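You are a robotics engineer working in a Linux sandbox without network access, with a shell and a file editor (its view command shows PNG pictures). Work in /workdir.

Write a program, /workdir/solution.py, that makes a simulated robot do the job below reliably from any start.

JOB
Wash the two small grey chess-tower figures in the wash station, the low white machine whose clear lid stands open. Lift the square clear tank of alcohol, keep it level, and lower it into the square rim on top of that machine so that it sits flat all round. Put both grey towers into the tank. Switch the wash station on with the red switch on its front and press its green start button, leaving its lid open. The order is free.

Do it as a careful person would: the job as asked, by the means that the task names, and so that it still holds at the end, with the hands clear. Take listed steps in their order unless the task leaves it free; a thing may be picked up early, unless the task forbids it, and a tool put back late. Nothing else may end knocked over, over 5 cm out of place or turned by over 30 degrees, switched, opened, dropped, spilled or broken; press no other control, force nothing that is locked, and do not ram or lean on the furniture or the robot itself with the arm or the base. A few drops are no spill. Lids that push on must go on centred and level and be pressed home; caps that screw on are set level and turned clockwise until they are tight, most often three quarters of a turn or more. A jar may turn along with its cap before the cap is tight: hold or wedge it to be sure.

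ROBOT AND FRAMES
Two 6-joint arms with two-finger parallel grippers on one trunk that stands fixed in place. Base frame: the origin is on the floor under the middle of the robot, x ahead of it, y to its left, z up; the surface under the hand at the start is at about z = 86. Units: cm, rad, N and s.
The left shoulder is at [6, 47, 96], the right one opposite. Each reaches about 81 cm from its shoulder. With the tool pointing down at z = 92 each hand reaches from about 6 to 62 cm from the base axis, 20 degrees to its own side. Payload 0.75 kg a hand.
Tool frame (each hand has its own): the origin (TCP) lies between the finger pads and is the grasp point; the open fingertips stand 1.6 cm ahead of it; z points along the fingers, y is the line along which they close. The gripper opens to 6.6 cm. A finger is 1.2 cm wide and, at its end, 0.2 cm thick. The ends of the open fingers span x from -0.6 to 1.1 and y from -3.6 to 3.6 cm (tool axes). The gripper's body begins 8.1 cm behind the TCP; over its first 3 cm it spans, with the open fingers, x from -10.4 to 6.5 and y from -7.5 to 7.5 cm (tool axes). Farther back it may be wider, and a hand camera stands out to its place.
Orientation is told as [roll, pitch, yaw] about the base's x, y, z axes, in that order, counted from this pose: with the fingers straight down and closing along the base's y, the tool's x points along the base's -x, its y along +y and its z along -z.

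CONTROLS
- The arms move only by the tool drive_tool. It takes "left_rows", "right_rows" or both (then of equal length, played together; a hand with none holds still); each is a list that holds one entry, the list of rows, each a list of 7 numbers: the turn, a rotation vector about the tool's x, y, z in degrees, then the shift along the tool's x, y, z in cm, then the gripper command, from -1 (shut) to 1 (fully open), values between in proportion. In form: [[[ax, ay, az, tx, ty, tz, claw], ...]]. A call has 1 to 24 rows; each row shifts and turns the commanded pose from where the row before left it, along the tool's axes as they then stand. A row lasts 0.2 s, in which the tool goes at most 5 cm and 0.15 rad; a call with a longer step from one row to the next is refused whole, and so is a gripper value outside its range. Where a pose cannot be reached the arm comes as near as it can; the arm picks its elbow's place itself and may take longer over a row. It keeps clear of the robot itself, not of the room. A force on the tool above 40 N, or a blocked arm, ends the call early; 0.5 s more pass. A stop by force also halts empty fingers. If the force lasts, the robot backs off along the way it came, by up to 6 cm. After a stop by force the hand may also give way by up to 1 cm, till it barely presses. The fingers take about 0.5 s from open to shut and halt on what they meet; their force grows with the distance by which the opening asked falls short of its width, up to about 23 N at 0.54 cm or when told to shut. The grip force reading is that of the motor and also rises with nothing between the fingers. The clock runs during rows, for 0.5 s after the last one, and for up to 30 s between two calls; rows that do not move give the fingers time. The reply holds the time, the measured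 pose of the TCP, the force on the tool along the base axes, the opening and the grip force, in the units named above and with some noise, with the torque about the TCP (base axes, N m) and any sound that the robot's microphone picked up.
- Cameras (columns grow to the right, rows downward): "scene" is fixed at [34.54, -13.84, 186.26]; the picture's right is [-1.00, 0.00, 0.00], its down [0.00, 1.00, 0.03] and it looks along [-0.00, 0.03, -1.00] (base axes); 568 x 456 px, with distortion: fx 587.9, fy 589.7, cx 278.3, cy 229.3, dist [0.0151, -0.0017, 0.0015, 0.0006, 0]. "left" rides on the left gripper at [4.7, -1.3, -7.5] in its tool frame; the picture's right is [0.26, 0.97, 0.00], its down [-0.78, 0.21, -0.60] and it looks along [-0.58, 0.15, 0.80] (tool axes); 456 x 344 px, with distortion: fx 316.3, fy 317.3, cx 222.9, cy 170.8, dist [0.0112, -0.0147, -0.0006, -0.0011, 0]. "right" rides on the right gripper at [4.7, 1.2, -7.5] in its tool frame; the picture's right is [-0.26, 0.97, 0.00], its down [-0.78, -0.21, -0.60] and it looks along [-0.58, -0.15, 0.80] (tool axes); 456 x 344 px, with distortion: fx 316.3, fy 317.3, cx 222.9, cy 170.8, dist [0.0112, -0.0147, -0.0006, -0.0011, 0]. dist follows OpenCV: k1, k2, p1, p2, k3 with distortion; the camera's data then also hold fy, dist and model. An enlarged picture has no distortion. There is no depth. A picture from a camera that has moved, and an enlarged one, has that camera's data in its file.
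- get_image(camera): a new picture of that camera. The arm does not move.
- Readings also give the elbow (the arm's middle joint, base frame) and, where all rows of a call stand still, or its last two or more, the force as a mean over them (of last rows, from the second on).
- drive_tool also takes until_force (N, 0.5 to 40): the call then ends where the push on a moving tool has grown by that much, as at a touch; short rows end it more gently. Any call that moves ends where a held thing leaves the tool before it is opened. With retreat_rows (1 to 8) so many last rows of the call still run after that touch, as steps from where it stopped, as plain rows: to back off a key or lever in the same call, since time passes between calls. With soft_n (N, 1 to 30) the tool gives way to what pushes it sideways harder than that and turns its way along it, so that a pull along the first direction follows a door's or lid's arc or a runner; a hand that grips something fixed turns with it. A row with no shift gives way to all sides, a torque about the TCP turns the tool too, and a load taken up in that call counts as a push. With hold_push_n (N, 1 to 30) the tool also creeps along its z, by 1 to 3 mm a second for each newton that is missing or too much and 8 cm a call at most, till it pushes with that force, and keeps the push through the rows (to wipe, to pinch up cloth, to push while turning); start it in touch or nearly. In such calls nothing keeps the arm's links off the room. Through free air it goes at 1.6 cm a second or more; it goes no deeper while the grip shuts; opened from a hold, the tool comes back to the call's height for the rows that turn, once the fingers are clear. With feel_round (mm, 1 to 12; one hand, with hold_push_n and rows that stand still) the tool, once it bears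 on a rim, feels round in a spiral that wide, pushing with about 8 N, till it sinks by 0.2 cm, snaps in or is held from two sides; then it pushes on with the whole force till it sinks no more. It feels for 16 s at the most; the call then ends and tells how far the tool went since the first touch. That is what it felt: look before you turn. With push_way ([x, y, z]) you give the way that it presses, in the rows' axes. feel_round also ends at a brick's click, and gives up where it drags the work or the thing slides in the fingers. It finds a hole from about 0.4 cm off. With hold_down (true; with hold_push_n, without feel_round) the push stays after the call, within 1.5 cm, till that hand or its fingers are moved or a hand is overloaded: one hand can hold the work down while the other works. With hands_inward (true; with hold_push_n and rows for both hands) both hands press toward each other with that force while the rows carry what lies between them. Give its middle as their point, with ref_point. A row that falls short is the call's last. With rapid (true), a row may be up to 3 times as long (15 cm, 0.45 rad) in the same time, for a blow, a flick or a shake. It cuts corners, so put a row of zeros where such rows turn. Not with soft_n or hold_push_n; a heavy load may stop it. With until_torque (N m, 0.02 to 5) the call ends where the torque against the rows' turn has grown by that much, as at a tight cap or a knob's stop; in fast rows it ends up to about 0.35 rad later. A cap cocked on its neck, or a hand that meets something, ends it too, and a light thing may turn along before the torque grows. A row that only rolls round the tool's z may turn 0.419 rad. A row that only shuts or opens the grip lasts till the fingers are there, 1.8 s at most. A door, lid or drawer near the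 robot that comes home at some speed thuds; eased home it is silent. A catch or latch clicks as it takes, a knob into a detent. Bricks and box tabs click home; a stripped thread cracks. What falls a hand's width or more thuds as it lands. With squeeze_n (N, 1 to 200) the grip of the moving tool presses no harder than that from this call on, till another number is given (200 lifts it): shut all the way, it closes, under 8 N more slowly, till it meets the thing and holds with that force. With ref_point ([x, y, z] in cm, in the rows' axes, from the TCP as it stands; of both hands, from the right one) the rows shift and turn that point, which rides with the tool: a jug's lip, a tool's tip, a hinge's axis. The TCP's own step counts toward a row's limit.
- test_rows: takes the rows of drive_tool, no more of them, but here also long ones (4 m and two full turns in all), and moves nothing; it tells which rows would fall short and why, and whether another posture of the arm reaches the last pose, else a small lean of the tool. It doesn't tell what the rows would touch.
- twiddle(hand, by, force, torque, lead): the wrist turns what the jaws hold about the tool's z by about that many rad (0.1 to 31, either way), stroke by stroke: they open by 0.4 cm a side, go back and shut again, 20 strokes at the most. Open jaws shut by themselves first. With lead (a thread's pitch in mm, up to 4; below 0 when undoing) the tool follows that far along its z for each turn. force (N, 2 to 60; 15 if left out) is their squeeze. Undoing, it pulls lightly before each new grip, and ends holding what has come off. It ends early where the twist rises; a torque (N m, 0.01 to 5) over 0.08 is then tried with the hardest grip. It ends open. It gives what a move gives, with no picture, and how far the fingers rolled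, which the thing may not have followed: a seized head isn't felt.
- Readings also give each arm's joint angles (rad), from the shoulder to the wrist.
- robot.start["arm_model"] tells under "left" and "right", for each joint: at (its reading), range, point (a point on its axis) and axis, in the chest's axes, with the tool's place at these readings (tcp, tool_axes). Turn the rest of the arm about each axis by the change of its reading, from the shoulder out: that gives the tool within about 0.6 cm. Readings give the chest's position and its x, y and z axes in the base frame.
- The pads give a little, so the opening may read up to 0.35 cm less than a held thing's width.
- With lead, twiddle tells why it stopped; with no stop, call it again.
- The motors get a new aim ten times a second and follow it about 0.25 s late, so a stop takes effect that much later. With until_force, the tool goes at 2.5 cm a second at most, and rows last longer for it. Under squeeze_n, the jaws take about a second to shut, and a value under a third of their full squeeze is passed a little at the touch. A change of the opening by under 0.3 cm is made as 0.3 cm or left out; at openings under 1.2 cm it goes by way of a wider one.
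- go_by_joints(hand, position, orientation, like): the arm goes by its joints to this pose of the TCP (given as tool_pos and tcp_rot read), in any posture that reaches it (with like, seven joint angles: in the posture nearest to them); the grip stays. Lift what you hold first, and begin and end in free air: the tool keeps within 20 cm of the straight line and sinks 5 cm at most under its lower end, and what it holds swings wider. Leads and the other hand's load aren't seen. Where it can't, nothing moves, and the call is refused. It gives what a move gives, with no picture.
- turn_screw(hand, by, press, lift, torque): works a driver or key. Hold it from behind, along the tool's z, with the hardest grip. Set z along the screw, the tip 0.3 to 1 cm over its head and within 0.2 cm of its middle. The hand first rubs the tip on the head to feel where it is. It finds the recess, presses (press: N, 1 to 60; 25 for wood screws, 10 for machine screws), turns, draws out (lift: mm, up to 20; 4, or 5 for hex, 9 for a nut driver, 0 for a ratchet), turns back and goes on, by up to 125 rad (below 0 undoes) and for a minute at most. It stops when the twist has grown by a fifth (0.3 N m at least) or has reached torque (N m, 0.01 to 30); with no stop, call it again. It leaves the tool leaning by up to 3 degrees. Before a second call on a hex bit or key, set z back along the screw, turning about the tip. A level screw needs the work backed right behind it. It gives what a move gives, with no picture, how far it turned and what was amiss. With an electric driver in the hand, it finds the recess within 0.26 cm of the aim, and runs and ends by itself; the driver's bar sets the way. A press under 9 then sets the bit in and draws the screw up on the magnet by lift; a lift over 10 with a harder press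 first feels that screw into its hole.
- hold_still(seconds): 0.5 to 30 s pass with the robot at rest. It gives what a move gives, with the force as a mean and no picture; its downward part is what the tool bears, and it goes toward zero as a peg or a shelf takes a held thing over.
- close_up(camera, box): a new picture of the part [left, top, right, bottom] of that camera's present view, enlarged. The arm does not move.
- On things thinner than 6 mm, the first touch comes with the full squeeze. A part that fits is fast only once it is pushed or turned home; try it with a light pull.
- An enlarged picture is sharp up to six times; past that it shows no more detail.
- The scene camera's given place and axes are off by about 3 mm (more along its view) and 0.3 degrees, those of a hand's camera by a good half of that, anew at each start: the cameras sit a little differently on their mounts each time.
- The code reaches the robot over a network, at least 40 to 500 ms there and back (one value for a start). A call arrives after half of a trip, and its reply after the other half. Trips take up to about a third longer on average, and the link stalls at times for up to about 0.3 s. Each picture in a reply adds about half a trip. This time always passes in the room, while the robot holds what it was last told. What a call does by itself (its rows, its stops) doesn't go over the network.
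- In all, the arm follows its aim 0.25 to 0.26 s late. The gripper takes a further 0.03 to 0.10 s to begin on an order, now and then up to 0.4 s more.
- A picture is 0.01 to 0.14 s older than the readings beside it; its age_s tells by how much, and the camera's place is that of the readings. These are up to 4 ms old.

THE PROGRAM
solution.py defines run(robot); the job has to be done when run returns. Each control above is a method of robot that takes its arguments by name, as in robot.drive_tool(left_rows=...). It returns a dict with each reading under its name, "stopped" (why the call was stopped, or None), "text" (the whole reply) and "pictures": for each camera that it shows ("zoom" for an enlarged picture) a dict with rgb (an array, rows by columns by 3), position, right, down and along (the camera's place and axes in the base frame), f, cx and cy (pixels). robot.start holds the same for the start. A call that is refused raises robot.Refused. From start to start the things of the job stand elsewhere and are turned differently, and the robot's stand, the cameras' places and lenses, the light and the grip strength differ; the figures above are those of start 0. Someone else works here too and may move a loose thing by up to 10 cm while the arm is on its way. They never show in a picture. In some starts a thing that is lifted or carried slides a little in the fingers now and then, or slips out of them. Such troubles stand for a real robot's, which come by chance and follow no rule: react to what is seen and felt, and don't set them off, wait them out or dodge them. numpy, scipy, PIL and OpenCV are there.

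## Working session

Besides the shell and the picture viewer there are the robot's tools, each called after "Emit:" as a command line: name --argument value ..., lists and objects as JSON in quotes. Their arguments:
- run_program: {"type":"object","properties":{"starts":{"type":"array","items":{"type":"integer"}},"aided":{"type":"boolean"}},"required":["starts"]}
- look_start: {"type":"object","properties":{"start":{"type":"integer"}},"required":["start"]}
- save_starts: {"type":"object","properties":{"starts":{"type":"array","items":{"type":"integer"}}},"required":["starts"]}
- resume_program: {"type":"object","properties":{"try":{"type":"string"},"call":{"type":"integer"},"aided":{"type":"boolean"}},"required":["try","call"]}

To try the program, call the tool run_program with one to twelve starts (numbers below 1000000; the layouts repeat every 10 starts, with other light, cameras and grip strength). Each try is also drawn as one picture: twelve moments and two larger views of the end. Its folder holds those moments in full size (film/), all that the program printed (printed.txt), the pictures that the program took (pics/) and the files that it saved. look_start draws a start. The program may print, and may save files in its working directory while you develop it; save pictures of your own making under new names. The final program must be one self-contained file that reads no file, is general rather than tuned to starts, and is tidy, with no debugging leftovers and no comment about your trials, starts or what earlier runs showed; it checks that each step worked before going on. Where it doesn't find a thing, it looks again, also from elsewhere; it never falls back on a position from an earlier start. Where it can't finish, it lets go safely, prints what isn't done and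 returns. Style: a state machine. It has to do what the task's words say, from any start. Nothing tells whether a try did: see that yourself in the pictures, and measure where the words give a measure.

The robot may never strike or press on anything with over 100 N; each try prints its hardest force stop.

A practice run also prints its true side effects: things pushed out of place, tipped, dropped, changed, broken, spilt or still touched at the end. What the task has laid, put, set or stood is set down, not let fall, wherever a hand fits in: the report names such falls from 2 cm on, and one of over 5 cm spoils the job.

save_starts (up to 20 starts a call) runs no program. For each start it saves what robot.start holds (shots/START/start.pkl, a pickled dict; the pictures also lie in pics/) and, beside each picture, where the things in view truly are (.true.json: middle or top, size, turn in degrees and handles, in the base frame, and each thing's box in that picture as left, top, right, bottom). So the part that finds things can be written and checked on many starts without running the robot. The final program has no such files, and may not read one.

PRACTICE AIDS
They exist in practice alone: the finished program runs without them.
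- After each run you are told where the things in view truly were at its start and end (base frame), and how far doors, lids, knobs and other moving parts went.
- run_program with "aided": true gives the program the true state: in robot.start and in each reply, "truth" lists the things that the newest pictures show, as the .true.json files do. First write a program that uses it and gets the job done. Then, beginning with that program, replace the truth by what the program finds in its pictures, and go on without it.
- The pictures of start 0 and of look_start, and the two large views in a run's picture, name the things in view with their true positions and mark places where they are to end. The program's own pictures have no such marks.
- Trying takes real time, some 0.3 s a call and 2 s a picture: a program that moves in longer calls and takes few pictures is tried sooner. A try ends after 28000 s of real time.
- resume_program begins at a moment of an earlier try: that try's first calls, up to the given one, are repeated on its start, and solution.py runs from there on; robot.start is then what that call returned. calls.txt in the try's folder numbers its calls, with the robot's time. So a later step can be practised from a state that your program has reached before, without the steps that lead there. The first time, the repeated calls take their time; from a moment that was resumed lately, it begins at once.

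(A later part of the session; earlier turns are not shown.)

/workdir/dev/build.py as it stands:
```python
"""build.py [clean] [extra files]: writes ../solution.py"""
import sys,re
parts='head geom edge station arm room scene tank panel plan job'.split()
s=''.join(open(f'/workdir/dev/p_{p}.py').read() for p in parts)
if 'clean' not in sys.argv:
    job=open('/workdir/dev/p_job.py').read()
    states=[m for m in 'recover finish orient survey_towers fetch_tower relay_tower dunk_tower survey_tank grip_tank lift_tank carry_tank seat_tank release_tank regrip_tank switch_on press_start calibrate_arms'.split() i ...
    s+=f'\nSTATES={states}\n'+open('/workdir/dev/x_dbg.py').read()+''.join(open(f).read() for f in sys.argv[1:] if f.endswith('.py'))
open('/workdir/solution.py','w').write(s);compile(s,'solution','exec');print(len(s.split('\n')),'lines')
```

```bash
cd /workdir/dev; python build.py clean; wc -l ../solution.py p_*.py; ls /workdir /workdir/dev
```

```text
1784 lines
  1783 ../solution.py
   292 p_arm.py
   156 p_edge.py
   164 p_geom.py
    21 p_head.py
   582 p_job.py
    69 p_panel.py
   102 p_plan.py
    53 p_room.py
   206 p_scene.py
    63 p_station.py
    75 p_tank.py
  3566 total
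/workdir:
dev
pics
runs
shots
solution.py
start0

/workdir/dev:
a1.py
a2.py
a3.py
a4.py
a5.py
a6.py
b1.py
b2.py
b3.py
b4.py
b4b.py
b5.py
build.py
c1.py
c10.py
c11.py
c12.py
c13.py
c14.py
c15.py
c16.py
c2.py
c3.py
c4.py
c5.py
c6.py
c7.py
c8.py
c9.py
d1.py
d2.py
d3.py
d4.py
d5.py
d6.py
d7.py
dv.py
e1.py
e2.py
e3.py
e4.py
e5.py
e6.py
e7.py
e8.py
e9.py
ed1.py
ed2.py
ed3.py
ed4.py
f1.py
f2.py
f3.py
f4.py
f5.py
fits.pkl
fs.py
g1.py
g2.py
h1.py
h2.py
h3.py
h4.py
h5.py
h6.py
h7.py
i1.py
i2.py
i3.py
i4.py
i5.py
i6.py
kin0.py
lib0.py
m.png
m1.png
mkfault.py
mkrim.py
mont.py
nts.py
old
p_arm.py
p_edge.py
p_geom.py
p_head.py
p_job.py
p_panel.py
p_plan.py
p_room.py
p_scene.py
p_station.py
p_tank.py
pf.pkl
rim.pkl
rp.py
scenes0.png
scenes1.png
scenes2.png
scenes3.png
st.sh
sub.py
tankset.pkl
v0.py
x_arm.py
x_base.py
x_dbg.py
x_fault.py
x_log.py
```

```bash
cd /workdir/dev; cat p_head.py p_geom.py p_edge.py p_station.py
```

```text
"""Washes the two tower figures in the wash station.

The state machine (Job) goes through these parts; each is checked, and tried again where it went wrong:

    orient          find the station, its neighbours, the tank and the towers; calibrate each arm on the station
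    survey_towers   fetch_tower, then dunk_tower (right hand) or relay_tower (left hand), till both are in the tank
    survey_tank     grip_tank, lift_tank, carry_tank, seat_tank, release_tank; regrip_tank if it sits askew
    switch_on       slide the red switch and read the display
    press_start     press the green button till it clicks

The towers go in while the tank stands on the table, where the hand reaches down into it with ease.
Lengths are in cm; poses are in the base frame unless told otherwise.
"""
from collections import Counter

import cv2
import numpy as np
from scipy.linalg import block_diag
from scipy.spatial.transform import Rotation

X, Y, Z = np.eye(3)


# ---------------------------------------------------------------- geometry

def unit(v):
    return v / np.linalg.norm(v, axis=-1, keepdims=True)


def turn(rotvec):
    """Rotation matrices of rotation vectors."""
    rotvec = np.asarray(rotvec, float)
    return Rotation.from_rotvec(rotvec.reshape(-1, 3)).as_matrix().reshape(rotvec.shape + (3,))


def about(axis, degrees):
    return turn(np.radians(degrees)[..., None] * axis)


def rotvec_of(matrix):
    return Rotation.from_matrix(matrix.reshape(-1, 3, 3)).as_rotvec().reshape(matrix.shape[:-1])


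def rotated(R, v):
    return (R @ v[..., None])[..., 0]


def wrapped(angle, period):
    return (angle + period / 2) % period - period / 2


def grid(*axes):
    """All combinations of the given values, one per row."""
    return np.stack(np.meshgrid(*axes, indexing="ij"), -1).reshape(-1, len(axes)).astype(float)


class Pose:
    """A rigid frame, or an array of them: origin p (cm) and axes R (columns)."""

    def __init__(self, p=(0, 0, 0), R=np.eye(3)):
        shape = np.broadcast_shapes(np.shape(p)[:-1], np.shape(R)[:-2])
        self.p = np.broadcast_to(p, shape + (3,)).astype(float)
        self.R = np.broadcast_to(R, shape + (3, 3)).astype(float)

    def __getitem__(self, index):
        return Pose(self.p[index], self.R[index])

    def __matmul__(self, other):
        return Pose(rotated(self.R, other.p) + self.p, self.R @ other.R)

    def __call__(self, points):
        turned = np.asarray(points, float) @ self.R.swapaxes(-1, -2)
        return turned + (self.p if np.ndim(points) == 1 else self.p[..., None, :])

    def inv(self):
        back = self.R.swapaxes(-1, -2)
        return Pose(-rotated(back, self.p), back)

    def shifted(self, by):
        return Pose(self.p + by, self.R)

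    def nudged(self, x, pivot=None):
        """Turned by x[3:] about pivot (default: the origin) and shifted by x[:3], in the parent's axes."""
        pivot = self.p if pivot is None else pivot
        W = turn(x[..., 3:])
        return Pose(rotated(W, self.p - pivot) + pivot + x[..., :3], W @ self.R)

    def minus(self, other):
        """The nudge that takes other here."""
        return np.concatenate([self.p - other.p, rotvec_of(self.R @ other.R.swapaxes(-1, -2))], -1)

    @property
    def yaw(self):
        return np.degrees(np.arctan2(self.R[..., 1, 0], self.R[..., 0, 0]))

    @property
    def tilt(self):
        return np.degrees(np.arccos(np.clip(self.R[..., 2, 2], -1, 1)))


class Box:
    """A box between two corners in the frame of pose."""

    def __init__(self, pose, low, high):
        self.pose, self.low, self.high = pose, np.array(low, float), np.array(high, float)

    def distance(self, points):
        """Negative inside."""
        local = self.pose.inv()(points)
        beyond = np.maximum(self.low - local, local - self.high)
        return np.linalg.norm(np.maximum(beyond, 0), axis=-1) + np.minimum(beyond.max(-1), 0)

    def corners(self):
        return self.pose(grid(*zip(self.low, self.high)))

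    def skin(self, spacing):
        """Points spread over the faces."""
        points = grid(*(np.linspace(a, b, int(np.ceil((b - a) / spacing)) + 1) for a, b in zip(self.low, self.high)))
        return self.pose(points[((points == self.low) | (points == self.high)).any(1)])


class View:
    """A picture with its camera."""

    def __init__(self, picture):
        self.rgb = np.asarray(picture["rgb"], np.float32)
        axes = np.array([picture["right"], picture["down"], picture["along"]]).T
        self.pose = Pose(picture["position"], Rotation.from_matrix(axes).as_matrix())
        self.f = np.array([picture["f"], picture.get("fy", picture["f"])])
        self.c = np.array([picture["cx"], picture["cy"]])
        self.dist = np.array(picture.get("dist", np.zeros(5)), float)
        self.size = np.array(self.rgb.shape[1::-1])
        self.free = np.ones(self.rgb.shape[:2], np.uint8)

    def distort(self, n):
        k1, k2, p1, p2, _ = self.dist
        x, y = n[..., 0], n[..., 1]
        r = np.minimum(x * x + y * y, 1.5)
        g = 1 + k1 * r + k2 * r * r
        return np.stack([x * g + 2 * p1 * x * y + p2 * (r + 2 * x * x),
                         y * g + p1 * (r + 2 * y * y) + 2 * p2 * x * y], -1)

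    def pixels(self, local):
        """Pixels of points given in the camera's own axes."""
        n = np.clip(local[..., :2] / np.maximum(local[..., 2:], 0.3), -20, 20)
        return self.distort(n) * self.f + self.c

    def project(self, points):
        return self.pixels(self.pose.inv()(points))

    def rays(self, pixels):
        n = (np.asarray(pixels, float) - self.c) / self.f
        n = 2 * n - self.distort(n)
        return unit(np.concatenate([n, np.ones_like(n[..., :1])], -1)) @ self.pose.R.T

    def sample(self, image, pixels, outside=0):
        flat = np.asarray(pixels, np.float32).reshape(-1, 1, 2)
        columns = 1024
        padded = np.resize(flat, (-(-len(flat) // columns) * columns, 1, 2)).reshape(-1, columns, 2)
        values = cv2.remap(image, padded, None, cv2.INTER_LINEAR, borderValue=outside)
        return values.reshape(-1, *image.shape[2:])[:len(flat)].reshape(pixels.shape[:-1] + image.shape[2:])

    def sees(self, pixels):
        return self.sample(self.free, pixels) > 0

    def scale_at(self, point):
        """Pixels per cm."""
        return self.f[0] / np.linalg.norm(point - self.pose.p)

    def box_round(self, points):
        pixels = self.project(points)
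        low = np.clip(pixels.min(0), 0, self.size - 30)
        return [int(edge) for edge in (*low, *np.clip(pixels.max(0), low + 30, self.size))]

    def hide(self, points, margin=0):
        """Marks the outline of these points (base frame) as hidden."""
        hull = cv2.convexHull(np.int32(self.project(points)))
        cv2.fillConvexPoly(self.free, hull, 0)
        if margin:
            cv2.polylines(self.free, [hull], True, 0, int(2 * margin))


def photo(robot, camera, box=None):
    reply = robot.close_up(camera=camera, box=box) if box else robot.get_image(camera=camera)
    return View(reply["pictures"]["zoom" if box else camera])


# ---------------------------------------------------------------- fitting edge models to pictures

class Edges:
    """Points on a model's edges, each with its edge's direction and the side on which the picture is brighter."""

    def __init__(self):
        self.points, self.along, self.bright = np.zeros((3, 0, 3))

    def add(self, points, along, bright, keep=True):
        points, along, bright, keep = np.broadcast_arrays(points, along, bright, np.reshape(keep, (-1, 1)))
        keep = keep[:, 0]
        self.points = np.vstack([self.points, points[keep]])
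        self.along = np.vstack([self.along, unit(along[keep])])
        self.bright = np.vstack([self.bright, unit(bright[keep])])
        return self

    def line(self, middle, half, bright, count=24, keep=None):
        points = np.linspace(middle - half, middle + half, count)
        return self.add(points, half, bright, keep(points) if keep else True)

    def past(self, box, eye):
        """Those that the box does not screen from eye."""
        way = self.points[:, None] + unit(eye - self.points)[:, None] * np.arange(0.8, 25, 0.5)[:, None]
        return Edges().add(self.points, self.along, self.bright, box.distance(way).min(1) > 0)

    def seen(self, view, pose):
        """Pixels of the points and unit normals toward the bright side, for the model at pose."""
        pixels = view.project(pose(self.points))
        t = unit(view.project(pose(self.points + 0.05 * self.along)) - pixels + 1e-9)
        normals = np.stack([-t[:, 1], t[:, 0]], -1)
        side = view.project(pose(self.points + 0.05 * self.bright)) - pixels
        return pixels, normals * np.where((side * normals).sum(1) < 0, -1, 1)[:, None]


def outline(pieces, eye, count=70):
    """The outline, seen from eye, of a dark body made of convex pieces (each given by points on its skin)."""
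    points = np.vstack(pieces)
    axes = Rotation.align_vectors([points.mean(0) - eye], [Z])[0].as_matrix()
    local = (points - eye) @ axes
    flat = local[:, :2] / local[:, 2:]
    scale = 480 / np.ptp(flat, axis=0).max()
    corner = flat.min(0) - 10 / scale
    dots = (flat - corner) * scale
    mask = np.zeros((500, 500), np.uint8)
    for piece in np.split(dots, np.cumsum([len(p) for p in pieces])[:-1]):
        cv2.fillConvexPoly(mask, cv2.convexHull(np.int32(piece + 0.5)), 1)
    border = max(cv2.findContours(mask, cv2.RETR_EXTERNAL, cv2.CHAIN_APPROX_NONE)[0], key=len)[:, 0]
    k = np.linspace(0, len(border), count, endpoint=False).astype(int)
    along = np.c_[border[(k + 8) % len(border)] - border[k - 8], np.zeros(count)]
    depth = local[np.linalg.norm(border[k, None] - dots, axis=-1).argmin(1), 2:]
    lifted = eye + depth * np.c_[border[k] / scale + corner, np.ones(count)] @ axes.T
    return Edges().add(lifted, along @ axes.T, np.cross(Z, along) @ axes.T)


def blurred(image, sigma):
    return cv2.GaussianBlur(image, (0, 0), sigma)


def spread_of(xy, z, tilt, yaw):
    """How far a pose may be off, from cm and degrees."""
    return np.r_[xy, xy, z, np.radians([tilt, tilt, yaw])]


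class Sight:
    """A model as one picture shows it. model gives its Edges for an eye; a rise of clear in image is a sure edge.
    In an image of several channels any change counts. frame tells how the model rides on the pose that is sought."""

    def __init__(self, view, image, model, clear, frame=lambda pose: pose):
        self.view, self.image, self.model, self.clear, self.frame = view, image, model, clear, frame

    def edges(self, pose):
        """The edges, their pixels and their normals."""
        edges = self.model(self.frame(pose).inv()(self.view.pose.p))
        return edges, *edges.seen(self.view, self.frame(pose))

    def contrast(self, pose, poses, span, unseen=0.3):
        """From -1 to 1 for each of the poses near pose: how the image rises across the edges, span pixels each way."""
        view, soft = self.view, blurred(self.image, span / 2)
        edges, _, normals = self.edges(pose)
        pixels = view.pixels((view.pose.inv() @ self.frame(poses))(edges.points))
        a, b = pixels + span * normals, pixels - span * normals
        step = np.clip((view.sample(soft, a) - view.sample(soft, b)) / self.clear, -1, 1)
        return np.where(view.sees(a) & view.sees(b), step, unseen).mean(-1)

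    def locate(self, pose, reach):
        """Finds, for each edge point, the steepest rise within reach pixels of it."""
        self.found, pixels, self.normals = self.edges(pose)
        steps = np.arange(-reach - 1.5, reach + 1.51, 0.25)
        probes = pixels[:, None] + self.normals[:, None] * steps[:, None]
        t = np.stack([self.normals[:, 1], -self.normals[:, 0]], -1)[:, None]
        profile = np.mean([self.view.sample(self.image, probes + k * t) for k in (-3, -1.5, 0, 1.5, 3)], 0)
        slope, steps = profile[:, 4:] - profile[:, :-4], steps[2:-2]
        if slope.ndim > 2:
            slope = np.linalg.norm(slope, axis=-1)
        peaks = (slope >= np.roll(slope, 1, 1)) & (slope >= np.roll(slope, -1, 1)) & (np.abs(steps) <= reach)
        k = (peaks * slope * (1 - 0.6 * (steps / reach) ** 2)).argmax(1)[:, None]
        rows = np.arange(len(pixels))[:, None]
        near = np.clip(k + np.arange(-4, 5), 0, len(steps) - 1)
        mass = np.maximum(slope[rows, near] - 0.7 * slope[rows, k], 0) + 1e-9
        self.pixels = pixels + self.normals * ((mass * steps[near]).sum(1) / mass.sum(1))[:, None]
        self.visible = self.view.sees(probes[:, 0]) & self.view.sees(probes[:, -1])
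        self.weight = np.clip((peaks * slope)[rows, k][:, 0] / self.clear - 0.3, 0, 1) * self.visible

    def misses(self, poses):
        return ((self.view.project(self.frame(poses)(self.found.points)) - self.pixels) * self.normals).sum(-1)


def search(sights, pose, spread, pivot, spans, seed):
    """A shrinking random search for the pose with the most contrast."""
    rng = np.random.default_rng(seed)
    mean, cov = np.zeros(6), np.eye(6)
    for span in np.repeat(spans, 2):
        x = rng.multivariate_normal(mean, cov, 400)
        score = np.mean([sight.contrast(pose, pose.nudged(x * spread, pivot), span) for sight in sights], 0)
        best = x[np.argsort(0.004 * (x ** 2).sum(1) - score)[:30]]
        mean, cov = best.mean(0), 1.5 * np.cov(best.T) + 0.1 * cov
    return pose.nudged(mean * spread, pivot)


class Fit:
    """Least squares on the edges found near a model's, held to a prior pose by its spread about pivot."""

    def __init__(self, sights, pose, prior, spread, pivot, reaches):
        x = pose.minus(prior)
        x[:3] = pose.p - prior.nudged(x * [0, 0, 0, 1, 1, 1], pivot).p
        for reach in reaches:
            for sight in sights:
                sight.locate(pose, reach)
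            weight = np.concatenate([sight.weight for sight in sights])
            for _ in range(4):
                trials = prior.nudged(x + 1e-4 * np.eye(7, 6, -1), pivot)
                misses = np.hstack([sight.misses(trials) for sight in sights])
                slopes = (misses[1:] - misses[0]) / 1e-4
                w = weight / (1 + (misses[0] / (0.3 * reach)) ** 2) ** 2 / 4
                stiffness = slopes * w @ slopes.T + np.diag(spread ** -2.0)
                x = x - np.linalg.solve(stiffness, slopes @ (w * misses[0]) + x / spread ** 2)
            pose = prior.nudged(x, pivot)
        self.pose, self.miss, self.doubt = pose, misses[0], np.linalg.inv(stiffness)
        self.sights = sights
        self.visible = np.concatenate([sight.visible for sight in sights])
        self.hit = (weight > 0.5) & (np.abs(self.miss) < reaches[-1] / 2)
        self.share = self.hit.sum() / max(self.visible.sum(), 1)


def best_fit(rough, sights, guess, spread, pivot, spans, reaches, enough=0.9, tries=4):
    """The best of some fits, each from a coarse search in the rough sights."""
    best = None
    for seed in range(tries):
        fit = Fit(sights, search(rough, guess, spread, pivot, spans, seed), guess, 2 * spread, pivot, reaches)
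        if best is None or fit.hit.sum() > best.hit.sum():
            best = fit
        if best.share > enough:
            break
    return best


# ---------------------------------------------------------------- the wash station
# Its frame: origin in the middle of the seat, x from front to back, z up.

BODY_HALF, BODY_HEIGHT = 10.5, 6.0
ROUND_RADIUS, ROUND_LEVEL = 1.55, -1.15
RIM_OUT, RIM_IN, RIM_HEIGHT = 7.08, 6.71, 1.2
PANEL_FRONT, PANEL_HALF, PANEL_TOP = 10.72, 9.68, -1.25
SIDES = [X, Y, -X, -Y]


def station_outline(eye):
    """The white body's outline as seen from eye."""
    def past_the_rim(points):
        crossing = points + (eye - points) * ((RIM_HEIGHT - points[:, 2]) / (eye[2] - points[:, 2]))[:, None]
        return np.abs(crossing[:, :2]).max(1) > RIM_OUT + 0.6

    edges = Edges()
    for out in SIDES:
        half = np.cross(Z, out) * (BODY_HALF - 1.6)
        if eye @ out < BODY_HALF:
            axis = out * (BODY_HALF - ROUND_RADIUS) + Z * ROUND_LEVEL
            u, v = (eye - axis) @ out, (eye - axis) @ Z
            angle = np.arctan2(v, u) - np.arccos(ROUND_RADIUS / np.hypot(u, v))
            normal = out * np.cos(angle) + Z * np.sin(angle)
            edges.line(axis + ROUND_RADIUS * normal, half, -normal, keep=past_the_rim)
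        elif out[0] < 0:
            edges.line(out * PANEL_FRONT + Z * PANEL_TOP, half, Z)
            for side in (Y, -Y) * int(-eye[0] - PANEL_FRONT > 0.25 * eye[2]):
                edges.line(out * PANEL_FRONT + side * PANEL_HALF + Z * (PANEL_TOP - 1.5), Z, side, 5)
    return edges


def station_edges(eye):
    """The outline and the edges of the rim's bright top."""
    edges = station_outline(eye)
    for out in SIDES:
        half = np.cross(Z, out) * (RIM_IN - 0.5)
        outside = eye @ out > RIM_OUT
        if outside:
            edges.line(out * RIM_OUT + Z * RIM_HEIGHT, half, -out)
        if not outside or eye @ out - RIM_OUT < 0.7 * eye[2]:
            edges.line(out * RIM_IN + Z * RIM_HEIGHT, half, out)
    return edges


def whiteness(view):
    white = view.rgb[..., 1:].mean(2)
    return blurred(white / np.percentile(white, 98), 0.7)


def fit_station(view, guess, spread, pivot, scale=1.0):
    rough = [Sight(view, np.log(view.rgb[..., 2] + 12), station_outline, 0.35)]
    fine = [Sight(view, whiteness(view), station_edges, 0.012)]
    return best_fit(rough, fine, guess, spread, pivot, scale * np.array([20, 12, 7, 4, 2.5]), (6, 4, 3, 2, 2))


def refit_station(view, station, tank):
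    """From a camera whose place is nearly known, past the tank."""
    screen = Box(station.inv() @ tank, TANK.low, TANK.high)
    sight = Sight(view, whiteness(view), lambda eye: station_edges(eye).past(screen, eye), 0.008)
    return Fit([sight], station, station, spread_of(0.3, 0.3, 0.6, 0.6), view.pose.p, (10, 7, 4, 3, 3))
```

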